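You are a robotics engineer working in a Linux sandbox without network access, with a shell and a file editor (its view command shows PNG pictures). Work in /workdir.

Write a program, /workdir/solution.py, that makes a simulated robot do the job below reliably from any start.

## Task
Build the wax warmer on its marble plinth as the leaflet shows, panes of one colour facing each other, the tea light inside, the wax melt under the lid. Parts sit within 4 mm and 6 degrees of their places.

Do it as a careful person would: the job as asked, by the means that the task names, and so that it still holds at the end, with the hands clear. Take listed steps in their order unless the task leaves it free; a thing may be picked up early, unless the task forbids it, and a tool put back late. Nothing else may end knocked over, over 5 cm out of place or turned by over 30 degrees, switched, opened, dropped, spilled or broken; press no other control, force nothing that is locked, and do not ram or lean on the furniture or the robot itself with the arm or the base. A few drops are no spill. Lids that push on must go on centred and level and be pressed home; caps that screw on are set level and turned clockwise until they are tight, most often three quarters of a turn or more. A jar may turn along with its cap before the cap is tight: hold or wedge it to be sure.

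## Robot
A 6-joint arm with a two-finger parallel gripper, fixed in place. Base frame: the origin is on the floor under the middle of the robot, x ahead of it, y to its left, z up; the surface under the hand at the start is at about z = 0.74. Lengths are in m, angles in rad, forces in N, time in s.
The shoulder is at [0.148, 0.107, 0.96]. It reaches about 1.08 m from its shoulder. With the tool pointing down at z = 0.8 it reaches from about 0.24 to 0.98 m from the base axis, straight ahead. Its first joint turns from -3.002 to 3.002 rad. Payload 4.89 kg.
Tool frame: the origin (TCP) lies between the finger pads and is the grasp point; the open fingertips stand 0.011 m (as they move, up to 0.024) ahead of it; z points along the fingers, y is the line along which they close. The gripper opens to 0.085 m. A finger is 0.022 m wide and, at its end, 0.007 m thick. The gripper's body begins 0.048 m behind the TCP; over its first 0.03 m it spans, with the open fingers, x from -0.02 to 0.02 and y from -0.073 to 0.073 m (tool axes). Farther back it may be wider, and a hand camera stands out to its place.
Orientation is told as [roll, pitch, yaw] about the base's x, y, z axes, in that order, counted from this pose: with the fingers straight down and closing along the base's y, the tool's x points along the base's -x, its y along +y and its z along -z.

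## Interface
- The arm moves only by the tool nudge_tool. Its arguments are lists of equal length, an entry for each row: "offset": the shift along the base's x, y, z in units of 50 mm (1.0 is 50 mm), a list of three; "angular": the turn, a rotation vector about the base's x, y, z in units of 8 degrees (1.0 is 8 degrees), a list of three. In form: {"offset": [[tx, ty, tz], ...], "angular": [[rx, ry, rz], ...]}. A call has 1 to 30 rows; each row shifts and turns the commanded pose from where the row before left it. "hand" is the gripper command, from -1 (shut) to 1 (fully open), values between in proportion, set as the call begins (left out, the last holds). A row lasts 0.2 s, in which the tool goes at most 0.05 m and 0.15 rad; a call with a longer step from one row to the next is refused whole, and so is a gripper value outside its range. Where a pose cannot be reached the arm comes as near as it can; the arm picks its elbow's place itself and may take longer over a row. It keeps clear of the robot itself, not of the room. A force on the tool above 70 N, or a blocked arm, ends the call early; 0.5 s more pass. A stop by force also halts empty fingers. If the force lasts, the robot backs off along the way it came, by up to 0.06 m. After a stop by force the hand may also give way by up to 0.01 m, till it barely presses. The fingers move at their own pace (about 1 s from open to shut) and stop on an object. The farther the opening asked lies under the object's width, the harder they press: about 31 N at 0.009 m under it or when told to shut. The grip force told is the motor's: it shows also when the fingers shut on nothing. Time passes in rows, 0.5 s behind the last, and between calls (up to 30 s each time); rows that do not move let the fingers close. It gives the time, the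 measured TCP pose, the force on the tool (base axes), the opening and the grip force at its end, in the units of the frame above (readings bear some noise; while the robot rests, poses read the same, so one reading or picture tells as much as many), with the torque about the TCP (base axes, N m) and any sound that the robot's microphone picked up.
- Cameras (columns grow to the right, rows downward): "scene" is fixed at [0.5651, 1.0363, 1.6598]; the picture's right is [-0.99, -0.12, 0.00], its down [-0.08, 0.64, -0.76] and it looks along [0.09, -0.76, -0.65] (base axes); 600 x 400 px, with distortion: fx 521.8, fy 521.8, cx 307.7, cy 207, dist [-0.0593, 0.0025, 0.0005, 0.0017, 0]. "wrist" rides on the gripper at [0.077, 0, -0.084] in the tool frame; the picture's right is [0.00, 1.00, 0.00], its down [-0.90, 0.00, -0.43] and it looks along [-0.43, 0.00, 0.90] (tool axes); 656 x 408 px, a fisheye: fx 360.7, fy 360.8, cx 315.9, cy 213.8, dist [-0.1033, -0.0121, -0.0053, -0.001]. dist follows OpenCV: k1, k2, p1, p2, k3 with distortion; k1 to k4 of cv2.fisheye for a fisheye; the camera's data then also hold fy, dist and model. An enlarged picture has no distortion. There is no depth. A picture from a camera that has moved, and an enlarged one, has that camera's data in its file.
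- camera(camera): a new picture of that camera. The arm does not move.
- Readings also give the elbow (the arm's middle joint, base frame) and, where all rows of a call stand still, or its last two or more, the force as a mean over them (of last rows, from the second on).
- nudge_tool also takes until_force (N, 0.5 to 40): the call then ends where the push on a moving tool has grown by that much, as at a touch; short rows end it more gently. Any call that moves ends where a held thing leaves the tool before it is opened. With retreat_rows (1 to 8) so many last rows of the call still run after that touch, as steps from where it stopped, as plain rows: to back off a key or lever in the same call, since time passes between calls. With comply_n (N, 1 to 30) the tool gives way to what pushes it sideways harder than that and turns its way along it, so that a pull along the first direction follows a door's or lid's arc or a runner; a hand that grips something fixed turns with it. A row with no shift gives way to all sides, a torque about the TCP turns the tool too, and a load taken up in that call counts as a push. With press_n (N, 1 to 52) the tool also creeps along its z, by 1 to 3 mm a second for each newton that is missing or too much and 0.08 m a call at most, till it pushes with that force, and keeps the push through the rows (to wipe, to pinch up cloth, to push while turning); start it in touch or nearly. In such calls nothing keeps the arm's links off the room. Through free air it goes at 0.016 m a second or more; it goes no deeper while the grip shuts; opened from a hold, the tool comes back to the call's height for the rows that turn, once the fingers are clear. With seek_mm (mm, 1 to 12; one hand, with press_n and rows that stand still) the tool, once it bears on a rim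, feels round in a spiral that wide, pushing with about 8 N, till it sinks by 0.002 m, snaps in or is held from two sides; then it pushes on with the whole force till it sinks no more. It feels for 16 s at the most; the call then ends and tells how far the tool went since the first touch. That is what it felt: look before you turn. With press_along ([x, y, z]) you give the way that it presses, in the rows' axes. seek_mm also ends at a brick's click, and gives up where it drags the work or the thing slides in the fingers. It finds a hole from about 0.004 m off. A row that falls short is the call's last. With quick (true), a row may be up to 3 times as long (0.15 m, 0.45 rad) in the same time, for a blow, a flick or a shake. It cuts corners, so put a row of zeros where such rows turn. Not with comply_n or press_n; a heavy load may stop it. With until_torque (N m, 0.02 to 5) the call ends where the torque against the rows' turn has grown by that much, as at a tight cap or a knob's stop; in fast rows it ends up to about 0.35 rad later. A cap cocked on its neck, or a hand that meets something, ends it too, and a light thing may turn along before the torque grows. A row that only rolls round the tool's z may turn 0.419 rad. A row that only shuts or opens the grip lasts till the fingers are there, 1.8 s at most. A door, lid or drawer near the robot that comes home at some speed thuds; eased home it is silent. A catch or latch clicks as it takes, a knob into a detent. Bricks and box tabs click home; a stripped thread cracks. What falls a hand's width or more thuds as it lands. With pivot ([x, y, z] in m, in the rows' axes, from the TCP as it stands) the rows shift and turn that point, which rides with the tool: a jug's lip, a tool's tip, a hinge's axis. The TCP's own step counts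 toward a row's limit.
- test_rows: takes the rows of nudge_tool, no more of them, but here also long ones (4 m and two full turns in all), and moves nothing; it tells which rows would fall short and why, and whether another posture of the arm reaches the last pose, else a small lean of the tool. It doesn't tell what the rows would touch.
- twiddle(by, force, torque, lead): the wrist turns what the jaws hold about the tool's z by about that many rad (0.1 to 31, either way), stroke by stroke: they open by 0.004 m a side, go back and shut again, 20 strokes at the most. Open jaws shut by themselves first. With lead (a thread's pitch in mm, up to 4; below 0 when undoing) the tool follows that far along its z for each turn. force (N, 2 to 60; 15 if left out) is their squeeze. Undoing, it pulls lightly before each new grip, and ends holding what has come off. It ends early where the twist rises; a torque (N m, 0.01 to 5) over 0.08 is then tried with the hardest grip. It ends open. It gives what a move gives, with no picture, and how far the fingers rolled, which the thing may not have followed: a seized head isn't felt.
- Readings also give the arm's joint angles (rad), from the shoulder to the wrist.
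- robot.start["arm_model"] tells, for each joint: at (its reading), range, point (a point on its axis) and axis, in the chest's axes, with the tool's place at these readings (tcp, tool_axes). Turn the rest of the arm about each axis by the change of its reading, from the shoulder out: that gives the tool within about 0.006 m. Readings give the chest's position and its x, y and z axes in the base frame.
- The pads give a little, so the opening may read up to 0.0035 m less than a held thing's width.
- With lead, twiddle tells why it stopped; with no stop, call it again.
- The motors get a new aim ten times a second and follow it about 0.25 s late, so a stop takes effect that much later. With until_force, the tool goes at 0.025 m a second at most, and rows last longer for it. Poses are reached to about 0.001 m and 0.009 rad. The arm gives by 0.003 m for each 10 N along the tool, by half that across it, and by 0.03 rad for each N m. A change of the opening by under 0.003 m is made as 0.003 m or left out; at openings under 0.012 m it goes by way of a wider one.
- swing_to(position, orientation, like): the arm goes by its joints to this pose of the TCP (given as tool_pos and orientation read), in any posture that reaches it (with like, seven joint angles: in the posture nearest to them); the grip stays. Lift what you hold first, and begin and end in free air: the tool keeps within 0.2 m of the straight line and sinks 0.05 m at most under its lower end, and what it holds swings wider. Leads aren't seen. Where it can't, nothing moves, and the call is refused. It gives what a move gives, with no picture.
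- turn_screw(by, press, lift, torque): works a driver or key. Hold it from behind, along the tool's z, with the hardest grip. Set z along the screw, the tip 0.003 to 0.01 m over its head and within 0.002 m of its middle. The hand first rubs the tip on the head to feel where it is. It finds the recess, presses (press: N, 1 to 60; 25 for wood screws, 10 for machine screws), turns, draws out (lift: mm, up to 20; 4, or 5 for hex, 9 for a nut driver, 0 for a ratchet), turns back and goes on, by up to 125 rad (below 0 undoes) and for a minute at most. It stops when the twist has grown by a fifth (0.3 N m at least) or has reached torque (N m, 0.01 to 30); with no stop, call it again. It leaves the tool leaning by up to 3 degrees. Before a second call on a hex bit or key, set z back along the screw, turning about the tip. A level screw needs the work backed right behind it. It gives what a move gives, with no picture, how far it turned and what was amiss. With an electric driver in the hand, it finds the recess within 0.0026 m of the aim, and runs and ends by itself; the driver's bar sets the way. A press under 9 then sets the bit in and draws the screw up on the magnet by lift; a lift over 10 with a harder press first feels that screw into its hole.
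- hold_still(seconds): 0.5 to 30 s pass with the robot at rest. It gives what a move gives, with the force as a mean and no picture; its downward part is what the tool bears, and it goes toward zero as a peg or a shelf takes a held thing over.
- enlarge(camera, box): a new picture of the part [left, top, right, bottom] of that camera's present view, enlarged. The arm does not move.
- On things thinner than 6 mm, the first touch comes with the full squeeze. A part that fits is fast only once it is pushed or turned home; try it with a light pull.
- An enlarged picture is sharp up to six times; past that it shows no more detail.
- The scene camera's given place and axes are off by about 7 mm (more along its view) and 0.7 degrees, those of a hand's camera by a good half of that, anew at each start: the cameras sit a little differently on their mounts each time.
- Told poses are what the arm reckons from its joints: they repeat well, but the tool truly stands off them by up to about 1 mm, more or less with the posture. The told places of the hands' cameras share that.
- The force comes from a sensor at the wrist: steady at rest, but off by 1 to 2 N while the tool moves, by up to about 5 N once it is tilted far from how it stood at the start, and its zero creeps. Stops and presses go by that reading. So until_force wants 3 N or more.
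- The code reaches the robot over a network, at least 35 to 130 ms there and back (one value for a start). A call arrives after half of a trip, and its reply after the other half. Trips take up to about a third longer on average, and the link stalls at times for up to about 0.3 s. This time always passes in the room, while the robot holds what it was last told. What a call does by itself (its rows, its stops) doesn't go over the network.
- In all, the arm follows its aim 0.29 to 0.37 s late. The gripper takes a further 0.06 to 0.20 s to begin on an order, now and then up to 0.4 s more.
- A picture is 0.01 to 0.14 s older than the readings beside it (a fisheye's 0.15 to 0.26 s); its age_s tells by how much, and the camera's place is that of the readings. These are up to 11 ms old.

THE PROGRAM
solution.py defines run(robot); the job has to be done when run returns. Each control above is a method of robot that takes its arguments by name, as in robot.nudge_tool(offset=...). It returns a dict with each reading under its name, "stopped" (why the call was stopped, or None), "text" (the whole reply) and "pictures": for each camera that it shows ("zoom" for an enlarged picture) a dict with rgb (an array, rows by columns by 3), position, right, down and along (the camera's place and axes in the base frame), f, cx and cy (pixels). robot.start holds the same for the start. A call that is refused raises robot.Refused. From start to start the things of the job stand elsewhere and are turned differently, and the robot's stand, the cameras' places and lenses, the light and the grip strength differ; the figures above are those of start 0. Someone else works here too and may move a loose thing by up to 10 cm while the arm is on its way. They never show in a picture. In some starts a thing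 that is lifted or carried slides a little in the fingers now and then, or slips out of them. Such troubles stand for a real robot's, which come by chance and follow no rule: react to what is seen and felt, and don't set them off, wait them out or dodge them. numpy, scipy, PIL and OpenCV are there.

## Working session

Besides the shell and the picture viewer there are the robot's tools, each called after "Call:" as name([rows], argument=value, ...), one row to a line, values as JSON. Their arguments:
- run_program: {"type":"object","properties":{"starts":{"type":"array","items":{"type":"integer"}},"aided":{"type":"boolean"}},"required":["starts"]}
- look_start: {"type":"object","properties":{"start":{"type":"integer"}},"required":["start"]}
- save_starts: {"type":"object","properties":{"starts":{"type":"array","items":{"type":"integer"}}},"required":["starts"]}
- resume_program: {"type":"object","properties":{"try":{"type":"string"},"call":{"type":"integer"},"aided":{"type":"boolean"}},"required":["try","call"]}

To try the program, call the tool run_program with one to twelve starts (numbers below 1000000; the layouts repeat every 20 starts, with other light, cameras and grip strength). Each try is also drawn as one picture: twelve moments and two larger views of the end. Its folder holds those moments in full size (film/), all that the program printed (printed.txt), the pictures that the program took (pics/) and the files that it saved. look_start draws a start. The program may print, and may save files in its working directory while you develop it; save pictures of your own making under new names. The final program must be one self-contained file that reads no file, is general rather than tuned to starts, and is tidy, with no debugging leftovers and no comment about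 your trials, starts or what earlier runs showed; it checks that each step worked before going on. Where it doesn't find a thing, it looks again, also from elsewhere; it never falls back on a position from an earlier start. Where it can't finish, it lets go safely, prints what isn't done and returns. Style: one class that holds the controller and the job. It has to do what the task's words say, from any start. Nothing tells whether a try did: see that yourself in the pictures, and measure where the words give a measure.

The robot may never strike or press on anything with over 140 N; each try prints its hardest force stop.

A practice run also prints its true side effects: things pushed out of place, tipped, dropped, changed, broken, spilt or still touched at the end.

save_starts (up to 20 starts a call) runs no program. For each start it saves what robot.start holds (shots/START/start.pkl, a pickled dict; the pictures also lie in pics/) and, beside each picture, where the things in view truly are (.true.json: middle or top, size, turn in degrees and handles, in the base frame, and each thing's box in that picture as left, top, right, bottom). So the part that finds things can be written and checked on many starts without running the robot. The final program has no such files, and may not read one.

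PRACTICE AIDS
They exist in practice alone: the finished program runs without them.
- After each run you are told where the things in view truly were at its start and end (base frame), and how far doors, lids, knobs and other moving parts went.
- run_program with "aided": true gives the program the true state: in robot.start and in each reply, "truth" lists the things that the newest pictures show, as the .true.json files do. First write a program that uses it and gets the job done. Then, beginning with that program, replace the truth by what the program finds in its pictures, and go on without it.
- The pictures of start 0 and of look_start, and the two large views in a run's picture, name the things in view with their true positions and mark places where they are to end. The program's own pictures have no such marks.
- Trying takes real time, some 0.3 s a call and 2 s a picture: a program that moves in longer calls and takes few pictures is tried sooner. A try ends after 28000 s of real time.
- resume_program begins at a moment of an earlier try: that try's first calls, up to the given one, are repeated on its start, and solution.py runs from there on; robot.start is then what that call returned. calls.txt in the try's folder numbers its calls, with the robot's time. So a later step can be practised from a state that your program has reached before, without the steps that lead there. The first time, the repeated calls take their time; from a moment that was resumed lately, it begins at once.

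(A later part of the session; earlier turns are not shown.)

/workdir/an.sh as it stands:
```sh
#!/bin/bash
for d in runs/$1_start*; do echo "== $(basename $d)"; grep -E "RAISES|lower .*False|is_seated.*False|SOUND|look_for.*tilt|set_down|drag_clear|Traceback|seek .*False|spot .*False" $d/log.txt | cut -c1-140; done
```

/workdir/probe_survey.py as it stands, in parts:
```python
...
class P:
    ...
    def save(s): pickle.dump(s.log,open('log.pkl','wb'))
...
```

Call:
run_program(starts=[100,101,102,103,104,105,106,107,108,109,110,113])

```text
start 100: the program ran to its end; ended at 577 s after 284 calls; force stops 0; side effects: none; picture: runs/029_start100/film.png
truly, at the start (base frame, m): marble plinth middle [0.599, -0.003, 0.754], turned -107.0 degrees; grooved post middle [0.799, 0.057, 0.81], turned -96.0 degrees; grooved post middle [0.794, 0.009, 0.81], turned -96.0 degrees; grooved post middle [0.847, 0.052, 0.81], turned -96.0 degrees; grooved post middle [0.842, 0.004, 0.81], turned -96.0 degrees; orange pane middle [0.727, -0.133, 0.792], turned -6.0 degrees; green pane middle [0.723, -0.173, 0.792], turned -6.0 degrees; orange pane middle [0.718, -0.213, 0.792], turned -6.0 degrees; green pane middle [0.714, -0.253, 0.792], turned -6.0 degrees; top frame middle [0.796, 0.243, 0.747], turned 0.0 degrees; candle cup middle [0.841, -0.182, 0.751], turned -55.0 degrees; cream tea light middle [0.608, -0.326, 0.747], turned -103.0 degrees; melting dish middle [0.772, -0.363, 0.753], turned 82.0 degrees; wax melt middle [0.845, -0.475, 0.749], turned -151.0 degrees; pierced lid middle [0.772, 0.398, 0.759], turned 169.0 degrees; pane stand middle [0.72, -0.193, 0.753], turned -6.0 degrees
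truly, at the end (base frame, m): marble plinth middle [0.599, -0.003, 0.754], turned -107.0 degrees; grooved post middle [0.569, 0.054, 0.81], turned 164.0 degrees; grooved post middle [0.542, -0.033, 0.81], turned -108.0 degrees; grooved post middle [0.657, 0.027, 0.81], turned -106.0 degrees; grooved post middle [0.63, -0.06, 0.81], turned -108.0 degrees; green pane middle [0.556, 0.01, 0.812], turned 73.0 degrees; orange pane middle [0.612, 0.041, 0.812], turned -17.0 degrees; top frame middle [0.6, -0.003, 0.863], turned -17.0 degrees; melting dish middle [0.6, -0.004, 0.875], turned 80.0 degrees; pierced lid middle [0.6, -0.003, 0.9], turned 167.0 degrees; pane stand middle [0.72, -0.193, 0.753], turned -6.0 degrees

start 101: the program ran to its end; ended at 623 s after 292 calls; force stops 0; side effects: none; picture: runs/029_start101/film.png
truly, at the start (base frame, m): marble plinth middle [0.811, -0.029, 0.754], turned 96.0 degrees; grooved post middle [0.548, 0.081, 0.81], turned -73.0 degrees; grooved post middle [0.562, 0.035, 0.81], turned -73.0 degrees; grooved post middle [0.594, 0.095, 0.81], turned -73.0 degrees; grooved post middle [0.608, 0.049, 0.81], turned -73.0 degrees; orange pane middle [0.73, -0.19, 0.792], turned -12.0 degrees; green pane middle [0.722, -0.229, 0.792], turned -12.0 degrees; orange pane middle [0.714, -0.268, 0.792], turned -12.0 degrees; green pane middle [0.706, -0.308, 0.792], turned -12.0 degrees; top frame middle [0.639, 0.272, 0.747], turned 36.0 degrees; candle cup middle [0.579, -0.062, 0.751], turned -78.0 degrees; cream tea light middle [0.547, -0.301, 0.747], turned -10.0 degrees; melting dish middle [0.443, -0.107, 0.753], turned -3.0 degrees; wax melt middle [0.714, -0.456, 0.749], turned -170.0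 degrees; pierced lid middle [0.61, 0.458, 0.759], turned -76.0 degrees; post block middle [0.578, 0.065, 0.755], turned -73.0 degrees
truly, at the end (base frame, m): marble plinth middle [0.811, -0.029, 0.754], turned 96.0 degrees; grooved post middle [0.76, 0.012, 0.81], turned 6.0 degrees; grooved post middle [0.77, -0.079, 0.81], turned -84.0 degrees; grooved post middle [0.852, 0.022, 0.81], turned -84.0 degrees; grooved post middle [0.861, -0.069, 0.81], turned -82.0 degrees; orange pane middle [0.815, -0.075, 0.812], turned 6.0 degrees; green pane middle [0.765, -0.034, 0.812], turned -84.0 degrees; top frame middle [0.811, -0.029, 0.863], turned 6.0 degrees; melting dish middle [0.811, -0.028, 0.875], turned 3.0 degrees; pierced lid middle [0.81, -0.029, 0.9], turned -70.0 degrees; post block middle [0.578, 0.065, 0.755], turned -73.0 degrees; pane stand middle [0.718, -0.249, 0.753], turned -12.0 degrees; leaflet middle [1.079, -0.078, 0.873], turned -89.0 degrees

start 102: the program ran to its end; ended at 600 s after 280 calls; force stops 0; side effects: none; picture: runs/029_start102/film.png
truly, at the start (base frame, m): marble plinth middle [0.712, -0.002, 0.754], turned 64.0 degrees; grooved post middle [0.694, 0.181, 0.81], turned -67.0 degrees; grooved post middle [0.712, 0.137, 0.81], turned -67.0 degrees; grooved post middle [0.738, 0.2, 0.81], turned -67.0 degrees; grooved post middle [0.756, 0.156, 0.81], turned -67.0 degrees; orange pane middle [0.552, -0.032, 0.792], turned -14.0 degrees; green pane middle [0.542, -0.071, 0.792], turned -14.0 degrees; orange pane middle [0.532, -0.109, 0.792], turned -14.0 degrees; green pane middle [0.522, -0.148, 0.792], turned -14.0 degrees; top frame middle [0.617, 0.419, 0.747], turned 147.0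 degrees; candle cup middle [0.795, -0.245, 0.751], turned -142.0 degrees; cream tea light middle [0.451, -0.468, 0.747], turned 126.0 degrees; melting dish middle [0.665, -0.509, 0.753], turned 13.0 degrees; wax melt middle [0.666, -0.297, 0.749], turned -19.0 degrees; pierced lid middle [0.477, 0.123, 0.759], turned 146.0 degrees
truly, at the end (base frame, m): marble plinth middle [0.712, -0.002, 0.754], turned 64.0 degrees; grooved post middle [0.69, 0.06, 0.81], turned -25.0 degrees; grooved post middle [0.65, -0.023, 0.81], turned -116.0 degrees; grooved post middle [0.773, 0.02, 0.81], turned -115.0 degrees; grooved post middle [0.733, -0.063, 0.81], turned -115.0 degrees; orange pane middle [0.691, -0.043, 0.812], turned -26.0 degrees; green pane middle [0.67, 0.018, 0.812], turned 64.0 degrees; top frame middle [0.711, -0.002, 0.863], turned 155.0 degrees; melting dish middle [0.711, -0.001, 0.875], turned 2.0 degrees; pierced lid middle [0.71, -0.001, 0.9], turned 151.0 degrees; pane stand middle [0.537, -0.09, 0.753], turned -14.0 degrees; post block middle [0.725, 0.169, 0.755], turned -67.0 degrees

start 103: the program ran to its end; ended at 603 s after 301 calls; force stops 0; side effects: none; picture: runs/029_start103/film.png
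truly, at the start (base frame, m): marble plinth middle [0.583, -0.098, 0.754], turned 179.0 degrees; grooved post middle [0.612, 0.111, 0.81], turned -89.0 degrees; grooved post middle [0.613, 0.063, 0.81], turned -89.0 degrees; grooved post middle [0.66, 0.112, 0.81], turned -89.0 degrees; grooved post middle [0.661, 0.064, 0.81], turned -89.0 degrees; orange pane middle [0.511, -0.258, 0.792], turned 30.0 degrees; green pane middle [0.531, -0.293, 0.792], turned 30.0 degrees; orange pane middle [0.551, -0.327, 0.792], turned 30.0 degrees; green pane middle [0.571, -0.362, 0.792], turned 30.0 degrees; top frame middle [0.406, -0.022, 0.747], turned 2.0 degrees; candle cup middle [0.676, -0.235, 0.751], turned 150.0 degrees; cream tea light middle [0.719, -0.351, 0.747], turned -77.0 degrees; melting dish middle [0.646, -0.501, 0.753], turned -68.0 degrees; wax melt middle [0.537, -0.464, 0.749], turned 133.0 degrees; pierced lid middle [0.557, 0.308, 0.759], turned -30.0 degrees; post block middle [0.637, 0.088, 0.755], turned -89.0 degrees
truly, at the end (base frame, m): marble plinth middle [0.583, -0.098, 0.754], turned 179.0 degrees; grooved post middle [0.537, -0.05, 0.81], turned -1.0 degrees; grooved post middle [0.535, -0.143, 0.81], turned -91.0 degrees; grooved post middle [0.629, -0.052, 0.81], turned -91.0 degrees; grooved post middle [0.627, -0.145, 0.81], turned -91.0 degrees; orange pane middle [0.584, -0.052, 0.812], turned -1.0 degrees; green pane middle [0.536, -0.095, 0.812], turned 88.0 degrees; top frame middle [0.583, -0.098, 0.863], turned -1.0 degrees; melting dish middle [0.583, -0.097, 0.875], turned -69.0 degrees; pierced lid middle [0.583, -0.098, 0.9], turned -32.0 degrees; post block middle [0.637, 0.088, 0.755], turned -89.0 degrees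; pane stand middle [0.541, -0.31, 0.753], turned 30.0 degrees; leaflet middle [0.848, -0.009, 0.873], turned -93.0 degrees
Trying again: the candle cup is not where it was.

start 104: the program ran to its end; ended at 585 s after 288 calls; force stops 0; side effects: none; picture: runs/029_start104/film.png
truly, at the start (base frame, m): marble plinth middle [0.81, 0.02, 0.754], turned 5.0 degrees; grooved post middle [0.576, 0.042, 0.81], turned -66.0 degrees; grooved post middle [0.596, -0.002, 0.81], turned -66.0 degrees; grooved post middle [0.62, 0.061, 0.81], turned -66.0 degrees; grooved post middle [0.639, 0.018, 0.81], turned -66.0 degrees; orange pane middle [0.516, -0.115, 0.792], turned -18.0 degrees; green pane middle [0.503, -0.153, 0.792], turned -18.0 degrees; orange pane middle [0.49, -0.191, 0.792], turned -18.0 degrees; green pane middle [0.478, -0.229, 0.792], turned -18.0 degrees; top frame middle [0.433, 0.326, 0.747], turned 59.0 degrees; candle cup middle [0.669, -0.515, 0.751], turned -96.0 degrees; cream tea light middle [0.782, -0.204, 0.747], turned -7.0 degrees; melting dish middle [0.73, -0.348, 0.753], turned -149.0 degrees; wax melt middle [0.584, -0.366, 0.749], turned -1.0 degrees; pierced lid middle [0.644, 0.238, 0.759], turned 113.0 degrees
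truly, at the end (base frame, m): marble plinth middle [0.81, 0.02, 0.754], turned 5.0 degrees; grooved post middle [0.76, 0.061, 0.81], turned 5.0 degrees; grooved post middle [0.768, -0.03, 0.81], turned -85.0 degrees; grooved post middle [0.853, 0.069, 0.81], turned -85.0 degrees; grooved post middle [0.86, -0.023, 0.81], turned -85.0 degrees; orange pane middle [0.814, -0.027, 0.812], turned 4.0 degrees; green pane middle [0.764, 0.016, 0.812], turned -85.0 degrees; top frame middle [0.81, 0.019, 0.863], turned 95.0 degrees; melting dish middle [0.809, 0.018, 0.875], turned -144.0 degrees; pierced lid middle [0.809, 0.018, 0.9], turned 118.0 degrees; post block middle [0.608, 0.03, 0.755], turned -66.0 degrees; leaflet middle [1.004, -0.069, 0.873], turned -88.0 degrees; pane stand middle [0.497, -0.172, 0.753], turned -18.0 degrees

start 105: the program ran to its end; ended at 613 s after 298 calls; force stops 0; side effects: none; picture: runs/029_start105/film.png
truly, at the start (base frame, m): marble plinth middle [0.828, -0.137, 0.754], turned -87.0 degrees; grooved post middle [0.577, -0.01, 0.81], turned -77.0 degrees; grooved post middle [0.588, -0.057, 0.81], turned -77.0 degrees; grooved post middle [0.624, 0.001, 0.81], turned -77.0 degrees; grooved post middle [0.635, -0.046, 0.81], turned -77.0 degrees; orange pane middle [0.737, -0.28, 0.792], turned 29.0 degrees; green pane middle [0.756, -0.315, 0.792], turned 29.0 degrees; orange pane middle [0.776, -0.35, 0.792], turned 29.0 degrees; green pane middle [0.795, -0.385, 0.792], turned 29.0 degrees; top frame middle [0.636, 0.145, 0.747], turned -118.0 degrees; candle cup middle [0.632, -0.22, 0.751], turned -56.0 degrees; cream tea light middle [0.599, -0.377, 0.747], turned 58.0 degrees;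 melting dish middle [0.793, -0.492, 0.753], turned -64.0 degrees; wax melt middle [0.504, -0.586, 0.749], turned 39.0 degrees; pierced lid middle [0.564, 0.321, 0.759], turned -22.0 degrees; post block middle [0.606, -0.028, 0.755], turned -77.0 degrees
truly, at the end (base frame, m): marble plinth middle [0.828, -0.137, 0.754], turned -87.0 degrees; grooved post middle [0.779, -0.094, 0.81], turned 3.0 degrees; grooved post middle [0.784, -0.185, 0.81], turned -87.0 degrees; grooved post middle [0.871, -0.088, 0.81], turned -87.0 degrees; grooved post middle [0.877, -0.18, 0.81], turned -86.0 degrees; green pane middle [0.781, -0.14, 0.812], turned -87.0 degrees; orange pane middle [0.83, -0.182, 0.812], turned 4.0 degrees; top frame middle [0.828, -0.136, 0.863], turned -86.0 degrees; melting dish middle [0.828, -0.137, 0.875], turned -61.0 degrees; pierced lid middle [0.827, -0.136, 0.9], turned -19.0 degrees; post block middle [0.606, -0.028, 0.755], turned -77.0 degrees; pane stand middle [0.766, -0.332, 0.753], turned 29.0 degrees; leaflet middle [1.081, -0.113, 0.873], turned -99.0 degrees
Trying again: the tea light is not where it was.

start 106: the program ran to its end; ended at 762 s after 383 calls; force stops 0; side effects: none; picture: runs/029_start106/film.png
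truly, at the start (base frame, m): marble plinth middle [0.772, -0.16, 0.754], turned -93.0 degrees; grooved post middle [0.594, -0.054, 0.81], turned -122.0 degrees; grooved post middle [0.569, -0.095, 0.81], turned -122.0 degrees; grooved post middle [0.635, -0.079, 0.81], turned -122.0 degrees; grooved post middle [0.61, -0.12, 0.81], turned -122.0 degrees; orange pane middle [0.738, -0.285, 0.792], turned 6.0 degrees; green pane middle [0.742, -0.325, 0.792], turned 6.0 degrees; orange pane middle [0.746, -0.365, 0.792], turned 6.0 degrees; green pane middle [0.75, -0.405, 0.792], turned 6.0 degrees; top frame middle [0.576, 0.133, 0.747], turned -158.0 degrees; candle cup middle [0.889, -0.322, 0.751], turned 9.0 degrees; cream tea light middle [0.701, -0.636, 0.747], turned 171.0 degrees; melting dish middle [0.569, -0.503, 0.753], turned 5.0 degrees; wax melt middle [0.622, -0.376, 0.749], turned -90.0 degrees; pierced lid middle [0.721, 0.302, 0.759], turned -14.0 degrees; post block middle [0.602, -0.087, 0.755], turned -122.0 degrees
truly, at the end (base frame, m): marble plinth middle [0.773, -0.16, 0.754], turned -93.0 degrees; grooved post middle [0.731, -0.113, 0.81], turned 177.0 degrees; grooved post middle [0.725, -0.205, 0.81], turned -93.0 degrees; grooved post middle [0.823, -0.118, 0.81], turned -93.0 degrees; grooved post middle [0.817, -0.21, 0.81], turned -93.0 degrees; orange pane middle [0.777, -0.116, 0.812], turned -3.0 degrees; green pane middle [0.728, -0.159, 0.812], turned 86.0 degrees; top frame middle [0.776, -0.164, 0.863], turned 177.0 degrees; melting dish middle [0.776, -0.163, 0.875], turned 6.0 degrees; pierced lid middle [0.777, -0.163, 0.9], turned -15.0 degrees; post block middle [0.602, -0.087, 0.755], turned -122.0 degrees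; pane stand middle [0.744, -0.345, 0.753], turned 6.0 degrees; leaflet middle [1.004, -0.019, 0.873], turned -84.0 degrees
Trying again: the orange pane has left the fingers.
Trying again: the arm does not reach the place.

start 107: the program ran to its end; ended at 630 s after 299 calls; force stops 0; side effects: none; picture: runs/029_start107/film.png
truly, at the start (base frame, m): marble plinth middle [0.626, 0.003, 0.754], turned 178.0 degrees; grooved post middle [0.648, 0.174, 0.81], turned -73.0 degrees; grooved post middle [0.662, 0.128, 0.81], turned -73.0 degrees; grooved post middle [0.694, 0.188, 0.81], turned -73.0 degrees; grooved post middle [0.708, 0.142, 0.81], turned -73.0 degrees; orange pane middle [0.625, -0.129, 0.792], turned -7.0 degrees; green pane middle [0.621, -0.168, 0.792], turned -7.0 degrees; orange pane middle [0.616, -0.208, 0.792], turned -7.0 degrees; green pane middle [0.612, -0.248, 0.792], turned -7.0 degrees; top frame middle [0.693, 0.337, 0.747], turned -19.0 degrees; candle cup middle [0.442, -0.095, 0.751], turned 45.0 degrees; cream tea light middle [0.801, -0.396, 0.747], turned 130.0 degrees; melting dish middle [0.783, -0.144, 0.753], turned -141.0 degrees; wax melt middle [0.826, -0.294, 0.749], turned 103.0 degrees; pierced lid middle [0.413, 0.287, 0.759], turned -140.0 degrees; post block middle [0.678, 0.158, 0.755], turned -73.0 degrees
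truly, at the end (base frame, m): marble plinth middle [0.626, 0.003, 0.754], turned 178.0 degrees; grooved post middle [0.582, 0.051, 0.81], turned 0.0 degrees; grooved post middle [0.579, -0.041, 0.81], turned -93.0 degrees; grooved post middle [0.674, 0.048, 0.81], turned -92.0 degrees; grooved post middle [0.671, -0.044, 0.81], turned -92.0 degrees; orange pane middle [0.629, 0.049, 0.812], turned -2.0 degrees; green pane middle [0.581, 0.004, 0.812], turned 88.0 degrees; top frame middle [0.627, 0.003, 0.863], turned -2.0 degrees; melting dish middle [0.627, 0.002, 0.875], turned -143.0 degrees; pierced lid middle [0.628, 0.002, 0.9], turned -142.0 degrees; pane stand middle [0.619, -0.188, 0.753], turned -6.0 degrees; post block middle [0.678, 0.158, 0.755], turned -73.0 degrees
Trying again: the candle cup is not where it was.

start 108: the program ran to its end; ended at 597 s after 289 calls; force stops 0; side effects: none; picture: runs/029_start108/film.png
truly, at the start (base frame, m): marble plinth middle [0.709, -0.152, 0.754], turned 85.0 degrees; grooved post middle [0.617, 0.017, 0.81], turned -75.0 degrees; grooved post middle [0.629, -0.03, 0.81], turned -75.0 degrees; grooved post middle [0.663, 0.029, 0.81], turned -75.0 degrees; grooved post middle [0.675, -0.018, 0.81], turned -75.0 degrees; orange pane middle [0.715, -0.271, 0.792], turned -1.0 degrees; green pane middle [0.714, -0.311, 0.792], turned -1.0 degrees; orange pane middle [0.713, -0.351, 0.792], turned -1.0 degrees; green pane middle [0.712, -0.391, 0.792], turned -1.0 degrees; top frame middle [0.738, 0.18, 0.747], turned -81.0 degrees; candle cup middle [0.578, -0.232, 0.751], turned 132.0 degrees; cream tea light middle [0.757, -0.597, 0.747], turned -108.0 degrees; melting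 dish middle [0.566, -0.381, 0.753], turned -62.0 degrees; wax melt middle [0.865, -0.494, 0.749], turned 79.0 degrees; pierced lid middle [0.824, 0.022, 0.759], turned 112.0 degrees; post block middle [0.646, -0.001, 0.755], turned -75.0 degrees
truly, at the end (base frame, m): marble plinth middle [0.709, -0.152, 0.754], turned 85.0 degrees; grooved post middle [0.667, -0.102, 0.81], turned -5.0 degrees; grooved post middle [0.658, -0.193, 0.81], turned -97.0 degrees; grooved post middle [0.759, -0.111, 0.81], turned -95.0 degrees; grooved post middle [0.75, -0.202, 0.81], turned -95.0 degrees; orange pane middle [0.714, -0.107, 0.812], turned -5.0 degrees; green pane middle [0.663, -0.147, 0.812], turned 85.0 degrees; top frame middle [0.708, -0.152, 0.863], turned -95.0 degrees; melting dish middle [0.708, -0.153, 0.875], turned -68.0 degrees; pierced lid middle [0.708, -0.152, 0.9], turned 106.0 degrees; post block middle [0.646, -0.001, 0.755], turned -75.0 degrees; pane stand middle [0.713, -0.331, 0.753], turned -1.0 degrees

start 109: the program ran to its end; ended at 583 s after 274 calls; force stops 0; side effects: none; picture: runs/029_start109/film.png
truly, at the start (base frame, m): marble plinth middle [0.641, -0.099, 0.754], turned 173.0 degrees; grooved post middle [0.596, 0.079, 0.81], turned -90.0 degrees; grooved post middle [0.596, 0.031, 0.81], turned -90.0 degrees; grooved post middle [0.644, 0.079, 0.81], turned -90.0 degrees; grooved post middle [0.644, 0.031, 0.81], turned -90.0 degrees; orange pane middle [0.677, -0.239, 0.792], turned 17.0 degrees; green pane middle [0.689, -0.277, 0.792], turned 17.0 degrees; orange pane middle [0.701, -0.315, 0.792], turned 17.0 degrees; green pane middle [0.713, -0.353, 0.792], turned 17.0 degrees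; top frame middle [0.777, 0.138, 0.747], turned -11.0 degrees; candle cup middle [0.513, -0.342, 0.751], turned -135.0 degrees; cream tea light middle [0.619, -0.607, 0.747], turned -105.0 degrees; melting dish middle [0.703, -0.492, 0.753], turned 21.0 degrees; wax melt middle [0.562, -0.442, 0.749], turned -131.0 degrees; pierced lid middle [0.542, 0.158, 0.759], turned -176.0 degrees; pane stand middle [0.695, -0.296, 0.753], turned 17.0 degrees
truly, at the end (base frame, m): marble plinth middle [0.641, -0.099, 0.754], turned 173.0 degrees; grooved post middle [0.6, -0.048, 0.81], turned -7.0 degrees; grooved post middle [0.589, -0.14, 0.81], turned -97.0 degrees; grooved post middle [0.692, -0.059, 0.81], turned -97.0 degrees; grooved post middle [0.681, -0.151, 0.81], turned -97.0 degrees; orange pane middle [0.645, -0.053, 0.812], turned -7.0 degrees; green pane middle [0.595, -0.095, 0.812], turned 83.0 degrees; top frame middle [0.64, -0.099, 0.863], turned -7.0 degrees; melting dish middle [0.639, -0.1, 0.875], turned 15.0 degrees; pierced lid middle [0.639, -0.099, 0.9], turned 177.0 degrees; post block middle [0.62, 0.055, 0.755], turned -90.0 degrees; pane stand middle [0.695, -0.296, 0.753], turned 17.0 degrees

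start 110: the program ran to its end; ended at 572 s after 286 calls; force stops 0; side effects: none; picture: runs/029_start110/film.png
truly, at the start (base frame, m): marble plinth middle [0.601, -0.097, 0.754], turned 71.0 degrees; grooved post middle [0.536, 0.082, 0.81], turned -96.0 degrees; grooved post middle [0.53, 0.035, 0.81], turned -96.0 degrees; grooved post middle [0.583, 0.077, 0.81], turned -96.0 degrees; grooved post middle [0.578, 0.029, 0.81], turned -96.0 degrees; orange pane middle [0.586, -0.232, 0.792], turned -4.0 degrees; green pane middle [0.583, -0.272, 0.792], turned -4.0 degrees; orange pane middle [0.58, -0.311, 0.792], turned -4.0 degrees; green pane middle [0.578, -0.351, 0.792], turned -4.0 degrees; top frame middle [0.551, 0.244, 0.747], turned 104.0 degrees; candle cup middle [0.72, -0.526, 0.751], turned -5.0 degrees; cream tea light middle [0.789, -0.212, 0.747], turned -48.0 degrees; melting dish middle [0.776, -0.1, 0.753], turned -45.0 degrees; wax melt middle [0.562, -0.424, 0.749], turned 165.0 degrees; pierced lid middle [0.682, 0.455, 0.759], turned -8.0 degrees; pane stand middle [0.582, -0.291, 0.753], turned -4.0 degrees
truly, at the end (base frame, m): marble plinth middle [0.601, -0.097, 0.754], turned 71.0 degrees; grooved post middle [0.573, -0.038, 0.81], turned 162.0 degrees; grooved post middle [0.543, -0.125, 0.81], turned -111.0 degrees; grooved post middle [0.66, -0.068, 0.81], turned -109.0 degrees; grooved post middle [0.63, -0.155, 0.81], turned -109.0 degrees; orange pane middle [0.616, -0.053, 0.812], turned -19.0 degrees; green pane middle [0.558, -0.083, 0.812], turned 71.0 degrees; top frame middle [0.601, -0.098, 0.863], turned 71.0 degrees; melting dish middle [0.602, -0.098, 0.875], turned -79.0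 degrees; pierced lid middle [0.601, -0.099, 0.9], turned -12.0 degrees; post block middle [0.557, 0.056, 0.755], turned -96.0 degrees; pane stand middle [0.582, -0.291, 0.753], turned -4.0 degrees

start 113: the program ran to its end; ended at 601 s after 281 calls; force stops 0; side effects: none; picture: runs/029_start113/film.png
truly, at the start (base frame, m): marble plinth middle [0.745, -0.106, 0.754], turned 91.0 degrees; grooved post middle [0.535, -0.01, 0.81], turned -83.0 degrees; grooved post middle [0.541, -0.058, 0.81], turned -83.0 degrees; grooved post middle [0.583, -0.004, 0.81], turned -83.0 degrees; grooved post middle [0.588, -0.052, 0.81], turned -83.0 degrees; orange pane middle [0.614, -0.238, 0.792], turned 14.0 degrees; green pane middle [0.624, -0.276, 0.792], turned 14.0 degrees; orange pane middle [0.633, -0.315, 0.792], turned 14.0 degrees; green pane middle [0.643, -0.354, 0.792], turned 14.0 degrees; top frame middle [0.691, 0.184, 0.747], turned -41.0 degrees; candle cup middle [0.748, -0.252, 0.751], turned 137.0 degrees; cream tea light middle [0.594, -0.146, 0.747], turned 8.0 degrees; melting dish middle [0.423, -0.435, 0.753], turned -18.0 degrees; wax melt middle [0.851, -0.448, 0.749], turned -26.0 degrees; pierced lid middle [0.453, 0.325, 0.759], turned 25.0 degrees; pane stand middle [0.629, -0.296, 0.753], turned 14.0 degrees
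truly, at the end (base frame, m): marble plinth middle [0.745, -0.106, 0.754], turned 91.0 degrees; grooved post middle [0.698, -0.061, 0.81], turned 1.0 degrees; grooved post middle [0.699, -0.152, 0.81], turned -89.0 degrees; grooved post middle [0.79, -0.059, 0.81], turned -91.0 degrees; grooved post middle [0.792, -0.151, 0.81], turned -87.0 degrees; orange pane middle [0.744, -0.152, 0.812], turned 1.0 degrees; green pane middle [0.699, -0.107, 0.812], turned -90.0 degrees; top frame middle [0.745, -0.106, 0.863], turned 1.0 degrees; melting dish middle [0.745, -0.106, 0.875], turned -18.0 degrees; pierced lid middle [0.745, -0.107, 0.9], turned 25.0 degrees; post block middle [0.562, -0.031, 0.755], turned -83.0 degrees; pane stand middle [0.629, -0.296, 0.753], turned 14.0 degrees; leaflet middle [1.017, -0.035, 0.873], turned -90.0 degrees
```

```bash
cd /workdir && ./an.sh 029; ls runs/029_start106 | head -20 | tr '\n' ' '; ls runs/029_start106 | grep -v fit | tr '\n' ' '; grep -n "install" runs/029_start106/log.txt
```

```text
== 029_start100
== 029_start101
 499.8   lower top frame False cpu 0.0
== 029_start102
== 029_start103
  64.6   spot candle cup (False, [676.0, -236.0, 740.0, 0.0, 0.0, -15.0]) cpu 0.5
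  64.6 approach RAISES the candle cup is not where it was
  84.3   look_for candle cup ([634.0, -198.0, 751.5, 0.0, 0.0, -15.0], 'tilt 0', None) cpu 0.7
== 029_start104
== 029_start105
  95.5   spot tea light (False, [340.0, -766.0, 740.0, 0.0, 0.0, 0.0]) cpu 0.4
  95.5 approach RAISES the tea light is not where it was
 117.0   look_for tea light ([596.0, -378.0, 747.5, 0.0, 0.0, 0.0], 'tilt 0', None) cpu 1.1
== 029_start106
  81.2   lower candle cup False cpu 0.0
 277.2 feel RAISES the orange pane has left the fingers
 277.2 take RAISES the orange pane has left the fingers
 312.8   look_for orange pane ([746.7, -365.0, 791.9, -0.1, -0.6, 5.8], 'tilt 1', 'pane stand') cpu 15.9
 652.6   lower lid False cpu 0.0
 660.6   lower lid False cpu 0.0
 670.5   lower lid False cpu 0.0
 676.2   lower lid False cpu 0.0
 681.6   lower lid False cpu 0.0
 688.6   lower lid False cpu 0.0
 692.4   lower lid False cpu 0.0
 699.8   lower lid False cpu 0.0
 704.5 settle RAISES the arm does not reach the place
 704.5 lower RAISES the arm does not reach the place
 704.5 put RAISES the arm does not reach the place
 704.5 set_down
 745.4   lower lid False cpu 0.0
== 029_start107
  66.1   spot candle cup (False, [440.0, -96.0, 740.0, 0.0, 0.0, 0.0]) cpu 0.5
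  66.1 approach RAISES the candle cup is not where it was
  87.9   look_for candle cup ([474.0, -58.0, 751.5, 0.0, 0.0, 0.0], 'tilt 0', None) cpu 0.7
== 029_start108
== 029_start109
== 029_start110
  86.7   lower candle cup False cpu 0.0
 189.0   lower post False cpu 0.0
== 029_start113
calls.txt film film.png fit000.jpg fit001.jpg fit002.jpg fit003.jpg fit004.jpg fit005.jpg fit006.jpg fit007.jpg fit008.jpg fit009.jpg fit010.jpg fit011.jpg fit012.jpg fit013.jpg fit014.jpg fit015.jpg fit016.jpg calls.txt film film.png log.txt pics printed.txt solution.py 30:  36.9 install candle cup
64:  95.4 install tea light
89: 132.3 install post
115: 166.5 install post
141: 199.1 install post
167: 230.3 install post
193: 262.3 install orange pane
276: 374.7 install orange pane
310: 422.3 install green pane
343: 470.0 install green pane
377: 519.7 install top frame
402: 554.2 install melting dish
427: 589.6 install wax melt
452: 620.8 install lid
```

View /workdir/runs/029_start106/film.png

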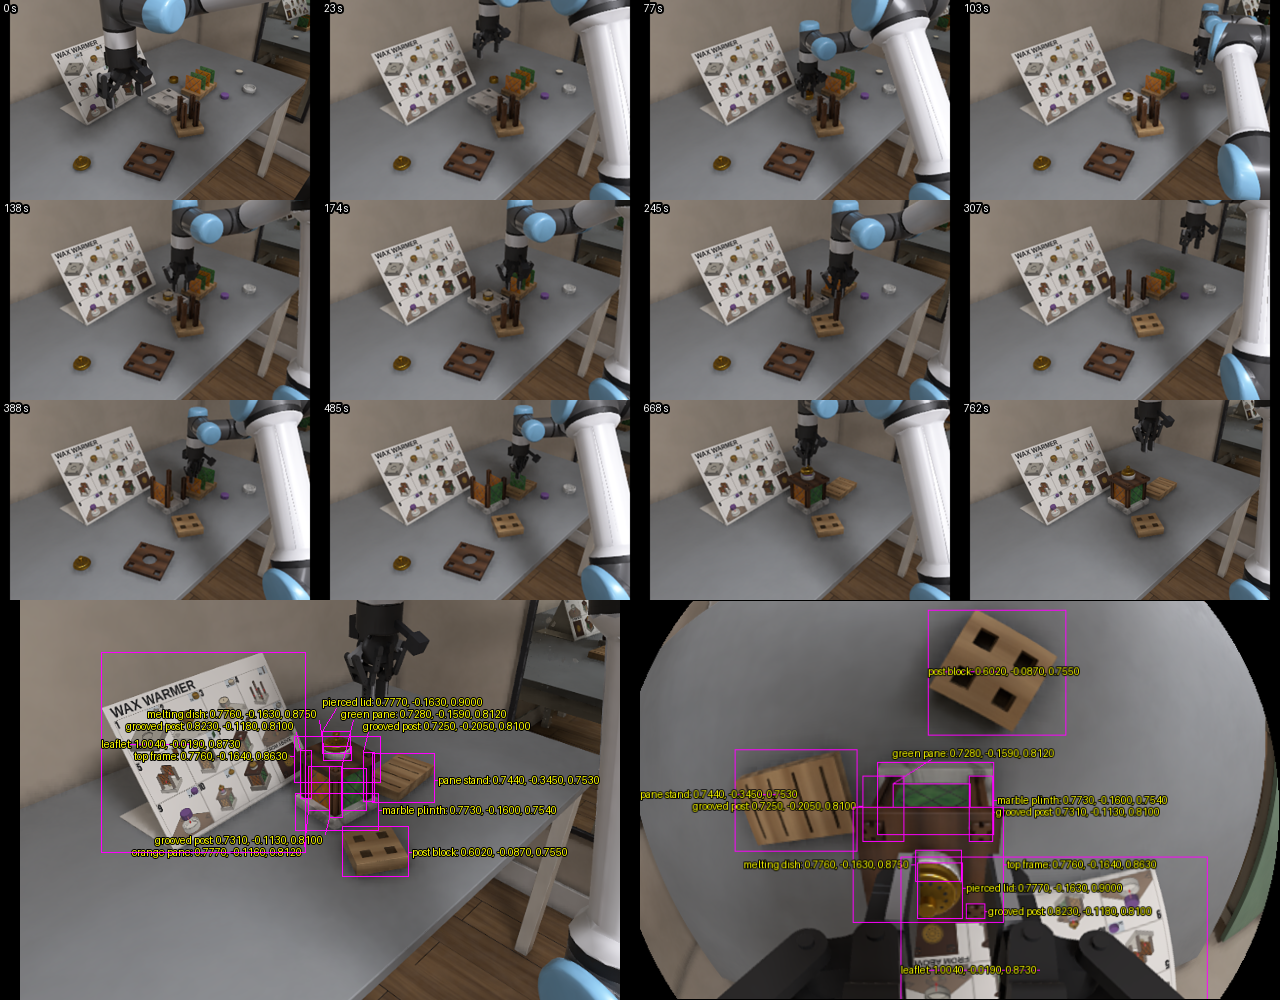

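```bash
cd /workdir && sed -n 377,560p runs/029_start106/log.txt | cut -c1-170
```

```text
 519.7 install top frame
 519.7 approach top frame
 519.7   choose_grip top frame (0.043, [0.0, -42.5, 24.3, 0.0, 0.0, 0.0], 'plinth') cpu 0.0
 523.0   set_opening (0.057, 0.0575, 0.1) cpu 0.0
 525.9   travel [593.8, 93.5, 800.8, -0.1, -0.3, 24.1] cpu 0.0
 525.9   fit#131 587 [10, 10, 2, 0, 0, 5] d [1.2, 0.8, -0.2, 0.0, 0.0, -1.6] q 0.81 n 391
 525.9   spot top frame (True, [576.8, 133.2, 740.0, 0.0, 0.0, 22.4]) cpu 0.3
 525.9 take top frame
 529.5   settle [0.4, 0.1, -0.4, 0.0, 0.2, -0.1] cpu 0.0
 532.2   feel (False, 'left', [0.6, -0.2, 0.4], 'F', [0.1, -1.6, 0.6], [0.22, 0.02, 0.0]) cpu 0.0
 534.4   set_opening (0.031, 0.0413, 31.1) cpu 0.0
 536.3   feel (False, 'left', [0.1, 0.0, 0.3], 'F', [-1.3, -1.8, -2.0], [0.2, -0.24, 0.01]) cpu 0.0
 536.3 put top frame
 540.4   travel [771.8, -203.1, 922.2, 0.3, 0.2, -3.1] cpu 0.1
 540.4   fit#132 587 [8, 1, 22, 1, 1, 1] d [0.8, 1.2, -0.3, -0.1, -0.2, -1.1] q 0.92 n 342
 540.4   fit#133 587 [12, 1, 22, 1, 20, 1] d [0.8, 1.2, -0.3, -0.1, -0.2, -1.1] q 0.92 n 342
 540.4   fit#134 587 [2, 1, 0, 1, 0, 1] d [0.6, 1.2, -0.2, -0.3, -0.0, -1.1] q 0.85 n 342
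 540.4   measure_hold (None, [0.0, 43.7, -25.1, -0.3, -0.0, -1.1]) cpu 0.9
 540.4   fit#135 1554 [4.0, 4.0, 0.0, 0.0, 0.0, 1.5] d [-0.4, 0.3, -0.0, 0.0, -0.0, -0.3] q 0.53 n 132
 546.4   settle [0.3, 1.1, -0.2, 0.1, 0.3, -0.5] cpu 0.0
 550.1   feel (True, 'left', [0.5, 0.5, 3.8], 'F', [-0.5, -1.4, 0.2], [0.12, -0.08, 0.01]) cpu 0.0
 550.1   lower top frame True cpu 0.0
 552.1   set_opening (0.052, 0.0524, 0.1) cpu 0.0
 554.2   fit#136 587 [3, 3, 4, 4, 4, 4] d [0.7, 0.2, -0.2, -0.2, -0.1, -0.4] q 0.93 n 365
 554.2   is_seated top frame True cpu 0.3
 554.2 install melting dish
 554.2 approach melting dish
 554.2   choose_grip melting dish (0.058, [0.0, 0.0, 30.5, 0.0, 0.0, 0.0], 'top frame') cpu 0.1
 556.7   set_opening (0.076, 0.0764, 0.2) cpu 0.0
 560.7   travel [567.7, -504.8, 810.4, 0.2, -0.2, -0.1] cpu 0.1
 560.7   fit#137 262 [10, 10, 0, 0, 0, 0] d [0.9, 0.8, -0.0, -0.0, 0.0, 0.0] q 0.98 n 206
 560.7   spot melting dish (True, [568.9, -503.2, 740.0, 0.0, 0.0, 0.0]) cpu 0.4
 560.7 take melting dish
 564.3   settle [0.1, 0.1, 0.5, -0.1, 0.2, -0.1] cpu 0.0
 567.3   feel (False, 'left', [0.3, 0.2, 0.6], 'F', [-1.2, -1.0, -0.1], [0.13, -0.2, 0.03]) cpu 0.0
 569.4   set_opening (0.046, 0.0575, 34.5) cpu 0.0
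 571.4   feel (False, 'left', [0.0, 0.4, 1.1], 'F', [-0.6, -1.3, -1.6], [0.15, -0.11, -0.01]) cpu 0.0
 571.4 put melting dish
 576.3   travel [797.7, -160.7, 926.8, 0.0, 0.1, -3.3] cpu 0.1
 576.3   fit#138 262 [8, 1, 22, 0, 1, 0] d [0.7, -0.3, 0.4, -0.0, -0.5, -0.0] q 0.92 n 201
 576.3   fit#139 262 [12, 1, 22, 0, 20, 0] d [0.7, -0.3, 0.4, -0.0, -0.5, -0.0] q 0.92 n 201
 576.3   fit#140 262 [2, 1, 0, 0, 0, 0] d [0.6, -0.3, 0.0, 0.0, -0.0, 0.0] q 0.77 n 201
 576.3   measure_hold (None, [0.3, -0.3, -31.3, 0.0, -0.0, 0.0]) cpu 1.0
 576.3   fit#141 587 [4.0, 4.0, 0.0, 0.0, 0.0, 1.5] d [1.1, 0.1, -0.0, 0.0, 0.0, -0.3] q 0.92 n 152
 582.7   settle [0.3, 0.1, 0.2, -0.0, -0.0, -0.1] cpu 0.0
 585.5   feel (True, 'left', [0.2, 0.3, 3.9], 'F', [-0.2, -1.1, -0.3], [0.15, -0.03, 0.01]) cpu 0.0
 585.5   lower melting dish True cpu 0.0
 587.3   set_opening (0.067, 0.0667, 0.1) cpu 0.0
 589.6   fit#142 262 [4, 4, 0, 0, 0, 0] d [0.4, 0.7, 0.0, 0.0, -0.0, -0.0] q 0.94 n 206
 589.6   is_seated melting dish True cpu 0.4
 589.6 install wax melt
 589.6 approach wax melt
 589.6   choose_grip wax melt (0.037, [0.0, 0.0, 32.5, 0.0, 0.0, 0.0], 'melting dish') cpu 0.1
 592.0   set_opening (0.0552, 0.0556, 0.1) cpu 0.0
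 595.6   travel [621.5, -376.7, 807.0, 0.0, 0.0, 0.0] cpu 0.1
 595.6   fit#143 154 [10, 10, 0, 0, 0, 0] d [0.3, -0.1, -0.0, -0.0, 0.0, 0.0] q 0.75 n 77
 595.6   spot wax melt (True, [622.3, -376.1, 740.0, 0.0, 0.0, 0.0]) cpu 0.3
 595.6 take wax melt
 600.6   settle [-0.3, -0.4, -0.0, -0.1, -0.2, 0.3] cpu 0.0
 603.1   feel (False, 'left', [-0.1, -0.5, -0.0], 'F', [-0.6, -1.0, 0.3], [0.13, -0.09, 0.0]) cpu 0.0
 605.2   set_opening (0.0252, 0.0375, 34.1) cpu 0.0
 607.2   feel (False, 'left', [-0.2, -0.5, 0.9], 'F', [-0.1, -1.6, -1.1], [0.19, -0.02, -0.01]) cpu 0.0
 607.2 put wax melt
 610.9   travel [799.0, -161.4, 946.3, 0.1, -0.0, -3.3] cpu 0.1
 610.9   fit#144 154 [8, 1, 22, 0, 1, 0] d [0.8, -0.3, -0.8, -0.0, 0.2, 0.0] q 0.92 n 77
 610.9   fit#145 154 [12, 1, 22, 0, 20, 0] d [0.3, -0.3, -0.6, -0.0, 3.0, 0.0] q 0.97 n 77
 610.9   fit#146 154 [2, 1, 0, 0, 0, 0] d [0.2, -0.3, -0.0, -0.0, 0.0, -0.0] q 0.83 n 77
 610.9   measure_hold (None, [0.4, -0.3, -32.7, -0.0, 0.0, -0.0]) cpu 0.5
 610.9   fit#147 262 [4, 4, 0, 0, 0, 0] d [0.3, 0.3, 0.0, 0.0, 0.0, 0.0] q 0.89 n 157
 613.7   settle [-0.2, 0.2, 0.3, 0.1, 0.1, 0.3] cpu 0.0
 616.9   feel (True, 'left', [-0.4, 0.1, 9.1], 'F', [-0.7, -1.8, 0.4], [0.22, -0.14, -0.01]) cpu 0.0
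 616.9   lower wax melt True cpu 0.0
 618.6   set_opening (0.0462, 0.0459, 0.0) cpu 0.0
 620.8   fit#148 154 [4, 4, 0, 0, 0, 0] d [0.8, 0.5, 0.0, -0.0, -0.0, 0.0] q 0.82 n 44
 620.8   is_seated wax melt True cpu 0.2
 620.8 install lid
 620.8 approach lid
 620.8   choose_grip lid (0.016, [0.0, 0.0, 50.5, 0.0, 0.0, 0.0], 'melting dish') cpu 0.1
 622.9   set_opening (0.0336, 0.034, 0.0) cpu 0.0
 627.4   travel [719.8, 301.9, 827.1, -0.2, 0.1, -0.4] cpu 0.1
 627.4   fit#149 285 [10, 10, 0, 0, 0, 0] d [1.5, -0.4, 0.0, -0.0, -0.0, 0.0] q 0.79 n 218
 627.4   spot lid (True, [721.5, 301.6, 740.0, 0.0, 0.0, 0.0]) cpu 0.4
 627.4 take lid
 631.0   settle [0.4, -0.1, -0.2, -0.2, 0.1, -0.2] cpu 0.0
 633.8   feel (False, 'left', [0.3, 0.5, -0.1], 'F', [-0.2, -0.7, -1.4], [0.07, -0.04, 0.02]) cpu 0.0
 635.9   set_opening (0.0036, 0.0157, 34.0) cpu 0.0
 637.9   feel (False, 'left', [0.1, 0.2, 0.2], 'F', [0.3, -1.0, -2.4], [0.13, 0.03, -0.01]) cpu 0.0
 637.9 put lid
 643.2   travel [800.0, -161.1, 963.5, -0.1, 0.0, -3.7] cpu 0.2
 643.2   fit#150 285 [8, 1, 22, 0, 1, 0] d [-0.2, 0.3, 0.5, 0.0, 0.2, -0.0] q 0.83 n 174
 643.2   fit#151 285 [12, 1, 22, 0, 20, 0] d [0.2, 0.2, 1.9, 0.0, -3.1, 0.0] q 0.82 n 169
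 643.2   fit#152 285 [2, 1, 0, 0, 0, 0] d [0.0, 0.2, 0.0, 0.0, 0.0, -0.0] q 0.82 n 174
 643.2   measure_hold (None, [-0.3, 0.2, -50.7, 0.0, 0.0, -0.0]) cpu 0.8
 643.2   fit#153 262 [4, 4, 0, 0, 0, 0] d [-0.1, 0.3, 0.0, 0.0, 0.0, 0.0] q 0.97 n 124
 649.4   settle [-0.0, 0.2, -0.6, -0.2, 0.1, -0.0] cpu 0.0
 651.4   feel (True, 'left', [0.4, 0.4, 7.2], 'F', [-0.1, -0.6, 0.1], [0.08, -0.1, 0.03]) cpu 0.0
 652.6   lower lid False cpu 0.0
 654.0   travel [798.4, -160.9, 964.1, 0.1, 0.6, -3.7] cpu 0.0
 654.0   fit#154 285 [8, 1, 22, 0, 1, 0] d [-0.2, -0.3, -3.1, 0.0, 0.5, -0.0] q 0.80 n 180
 654.0   fit#155 285 [12, 1, 22, 0, 20, 0] d [-0.0, -0.3, -2.8, 0.0, -0.4, 0.0] q 0.78 n 180
 654.0   measure_hold (None, [-0.5, -0.1, -53.8, 0.0, 0.5, 0.0]) cpu 0.6
 654.0   fit#156 262 [4, 4, 0, 0, 0, 0] d [5.9, -0.5, 0.0, 0.0, 0.0, 0.0] q 0.73 n 84
 658.1   settle [0.1, -0.1, 0.3, 0.2, 0.0, 0.1] cpu 0.0
 659.7   feel (True, 'left', [0.5, -0.3, 11.1], 'F', [-0.4, -0.9, 0.3], [0.09, -0.05, 0.02]) cpu 0.0
 660.6   lower lid False cpu 0.0
 662.0   travel [804.5, -161.7, 967.7, -0.2, -0.4, -3.9] cpu 0.0
 662.0   fit#157 285 [8, 1, 22, 0, 1, 0] d [-0.9, 0.0, -0.4, -0.0, 1.4, 0.0] q 0.78 n 184
 662.0   fit#158 285 [12, 1, 22, 0, 20, 0] d [-0.8, 0.1, -0.2, 0.0, 1.0, -0.0] q 0.77 n 184
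 662.0   fit#159 285 [2, 1, 0, 0, 0, 0] d [-0.6, 0.1, 0.0, 0.0, 0.0, 0.0] q 0.73 n 184
 662.0   measure_hold (None, [-1.0, -0.1, -53.8, 0.0, 0.5, 0.0]) cpu 0.9
 662.0   fit#160 262 [4, 4, 0, 0, 0, 0] d [2.0, 0.1, -0.0, -0.0, -0.0, 0.0] q 0.57 n 116
 668.0   settle [-0.0, 0.3, 0.4, 0.2, -0.1, 0.4] cpu 0.0
 669.6   feel (True, 'left', [-0.1, 0.0, 11.8], 'F', [-0.1, -1.1, -1.5], [0.14, -0.04, 0.02]) cpu 0.0
 670.5   lower lid False cpu 0.0
 673.6   settle [-0.1, 0.1, -0.1, 0.1, -0.3, 0.0] cpu 0.0
 675.2   feel (True, 'left', [0.1, -0.2, 11.0], 'F', [-0.7, -0.9, 0.0], [0.08, -0.12, 0.0]) cpu 0.0
 676.2   lower lid False cpu 0.0
 679.3   settle [-0.1, 0.1, -0.2, 0.1, -0.0, -0.1] cpu 0.0
 680.7   feel (True, 'left', [0.0, 0.0, 12.1], 'F', [-0.2, -0.9, -1.2], [0.14, -0.05, 0.0]) cpu 0.0
 681.6   lower lid False cpu 0.0
 686.2   settle [-0.7, 0.1, -0.1, -0.3, 0.0, 0.1] cpu 0.0
 687.7   feel (True, 'left', [-0.2, -0.1, 11.3], 'F', [-0.8, -1.8, -0.6], [0.25, -0.13, 0.0]) cpu 0.0
 688.6   lower lid False cpu 0.0
 690.2   settle [-0.1, -0.1, 1.3, -0.1, 0.1, 0.1] cpu 0.0
 691.5   feel (True, 'left', [-0.5, 0.0, 13.2], 'F', [0.0, -1.1, 0.5], [0.11, 0.04, 0.02]) cpu 0.0
 692.4   lower lid False cpu 0.0
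 697.1   settle [0.6, 0.1, 0.2, 0.1, 0.3, 0.0] cpu 0.0
 698.7   feel (True, 'left', [0.0, 0.0, 10.4], 'F', [-1.0, -0.6, -0.4], [0.02, -0.08, 0.0]) cpu 0.0
 699.8   lower lid False cpu 0.0
 704.5 settle RAISES the arm does not reach the place
 704.5 lower RAISES the arm does not reach the place
 704.5 put RAISES the arm does not reach the place
 704.5 set_down
 704.5 put lid
 709.7   travel [686.3, 250.3, 815.6, -0.4, -0.3, -0.2] cpu 0.1
 709.7   fit#161 285 [8, 1, 22, 0, 1, 0] d [-0.5, -0.1, 1.0, 0.0, 0.9, -0.0] q 0.80 n 181
 709.7   fit#162 285 [12, 1, 22, 0, 20, 0] d [-0.4, -0.1, 1.1, 0.0, 0.6, -0.0] q 0.81 n 180
 709.7   fit#163 285 [2, 1, 0, 0, 0, 0] d [0.2, -0.1, 0.0, 0.0, 0.0, 0.0] q 0.73 n 181
 709.7   measure_hold (None, [-0.9, -0.1, -53.8, 0.0, 0.5, 0.0]) cpu 0.9
 713.9   settle [0.2, -0.1, -1.0, -0.2, -0.1, -0.3] cpu 0.0
 715.7   feel (True, 'left', [0.3, -0.2, 3.2], 'F', [-0.9, -0.6, -1.7], [0.07, -0.18, 0.02]) cpu 0.0
 715.7   lower lid True cpu 0.0
 717.4   set_opening (0.0246, 0.0243, 0.0) cpu 0.0
 719.6 approach lid
 719.6   choose_grip lid (0.016, [0.0, 0.0, 50.5, 0.0, 0.0, 0.0], 'melting dish') cpu 0.1
 721.6   set_opening (0.0336, 0.0335, 0.0) cpu 0.0
 723.0   travel [659.9, 250.3, 827.6, -0.0, 0.2, 0.2] cpu 0.0
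 723.0   fit#164 285 [10, 10, 0, 0, 0, 0] d [0.7, -0.3, 0.0, -0.0, -0.0, 0.0] q 0.80 n 218
 723.0   spot lid (True, [660.7, 249.7, 740.0, 0.0, 0.0, 0.0]) cpu 0.4
 723.0 take lid
 725.0   settle [-0.1, -0.0, 0.2, -0.0, 0.2, 0.1] cpu 0.0
 727.8   feel (False, 'left', [-0.1, 0.1, 0.3], 'F', [-0.2, -0.4, -1.2], [0.07, -0.04, 0.01]) cpu 0.0
 729.9   set_opening (0.0036, 0.0157, 34.8) cpu 0.0
 731.9   feel (False, 'left', [-0.4, -0.0, -0.0], 'F', [0.3, -0.5, -1.0], [0.05, 0.04, -0.01]) cpu 0.0
 731.9 put lid
 737.1   travel [806.4, -161.9, 964.3, 0.1, 0.5, -3.2] cpu 0.2
 737.1   fit#165 285 [8, 1, 22, 0, 1, 0] d [0.2, 0.1, 0.2, -0.0, -0.3, -0.0] q 0.79 n 172
 737.1   fit#166 285 [12, 1, 22, 0, 20, 0] d [0.6, 0.1, 1.6, -0.0, -3.2, -0.0] q 0.83 n 169
 737.1   fit#167 285 [2, 1, 0, 0, 0, 0] d [0.2, 0.1, 0.0, 0.0, -0.0, 0.0] q 0.81 n 172
 737.1   measure_hold (None, [0.4, 0.1, -50.8, 0.0, -0.0, 0.0]) cpu 0.8
 737.1   fit#168 262 [4, 4, 0, 0, 0, 0] d [-1.4, 0.4, -0.0, 0.0, 0.0, -0.0] q 0.40 n 126
 743.2   settle [-0.3, -0.4, -0.7, 0.0, 0.4, -0.3] cpu 0.0
 744.5   feel (True, 'left', [0.1, -0.4, 12.0], 'F', [-0.9, -1.2, -1.5], [0.17, -0.14, 0.0]) cpu 0.0
 745.4   lower lid False cpu 0.0
 746.8   travel [805.4, -161.0, 963.4, -0.0, -0.3, -3.4] cpu 0.0
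 746.8   fit#169 285 [8, 1, 22, 0, 1, 0] d [-1.6, -0.2, 0.5, 0.0, 1.3, -0.0] q 0.80 n 174
 746.8   fit#170 285 [12, 1, 22, 0, 20, 0] d [-1.7, -0.2, 0.3, 0.0, 1.9, 0.0] q 0.83 n 176
 746.8   fit#171 285 [2, 1, 0, 0, 0, 0] d [-1.0, -0.1, 0.0, 0.0, 0.0, 0.0] q 0.79 n 174
 746.8   measure_hold (None, [-0.6, -0.1, -50.8, 0.0, 0.0, 0.0]) cpu 0.8
 746.8   fit#172 262 [4, 4, 0, 0, 0, 0] d [-2.8, -3.0, 0.0, -0.0, 0.0, 0.0] q 0.47 n 129
 753.0   settle [-0.3, 0.3, -0.5, 0.1, 0.1, -0.3] cpu 0.0
 755.7   feel (True, 'left', [0.1, -0.2, 3.7], 'F', [-0.5, -1.5, -1.3], [0.18, -0.05, 0.03]) cpu 0.0
 755.7   lower lid True cpu 0.0
 757.4   set_opening (0.0246, 0.0243, 0.2) cpu 0.0
 759.6   fit#173 285 [4, 4, 0, 0, 0, 0] d [-0.1, -0.1, 0.0, 0.0, -0.0, -0.0] q 0.83 n 218
 759.6   is_seated lid True cpu 0.4
 759.6 withdraw
```

```bash
cd /workdir && python -c "
from PIL import Image
ims=[Image.open('runs/029_start106/fit%03d.jpg'%n) for n in (147,153,156,160,168,172)]
print([i.size for i in ims])
W=max(i.size[0] for i in ims);H=max(i.size[1] for i in ims)
s=Image.new('RGB',(3*W,2*H))
for k,i in enumerate(ims): s.paste(i,(k%3*W,k//3*H))
s.save('v29.png')"
```

```text
[(656, 656), (656, 656), (656, 656), (656, 656), (656, 656), (656, 656)]
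```

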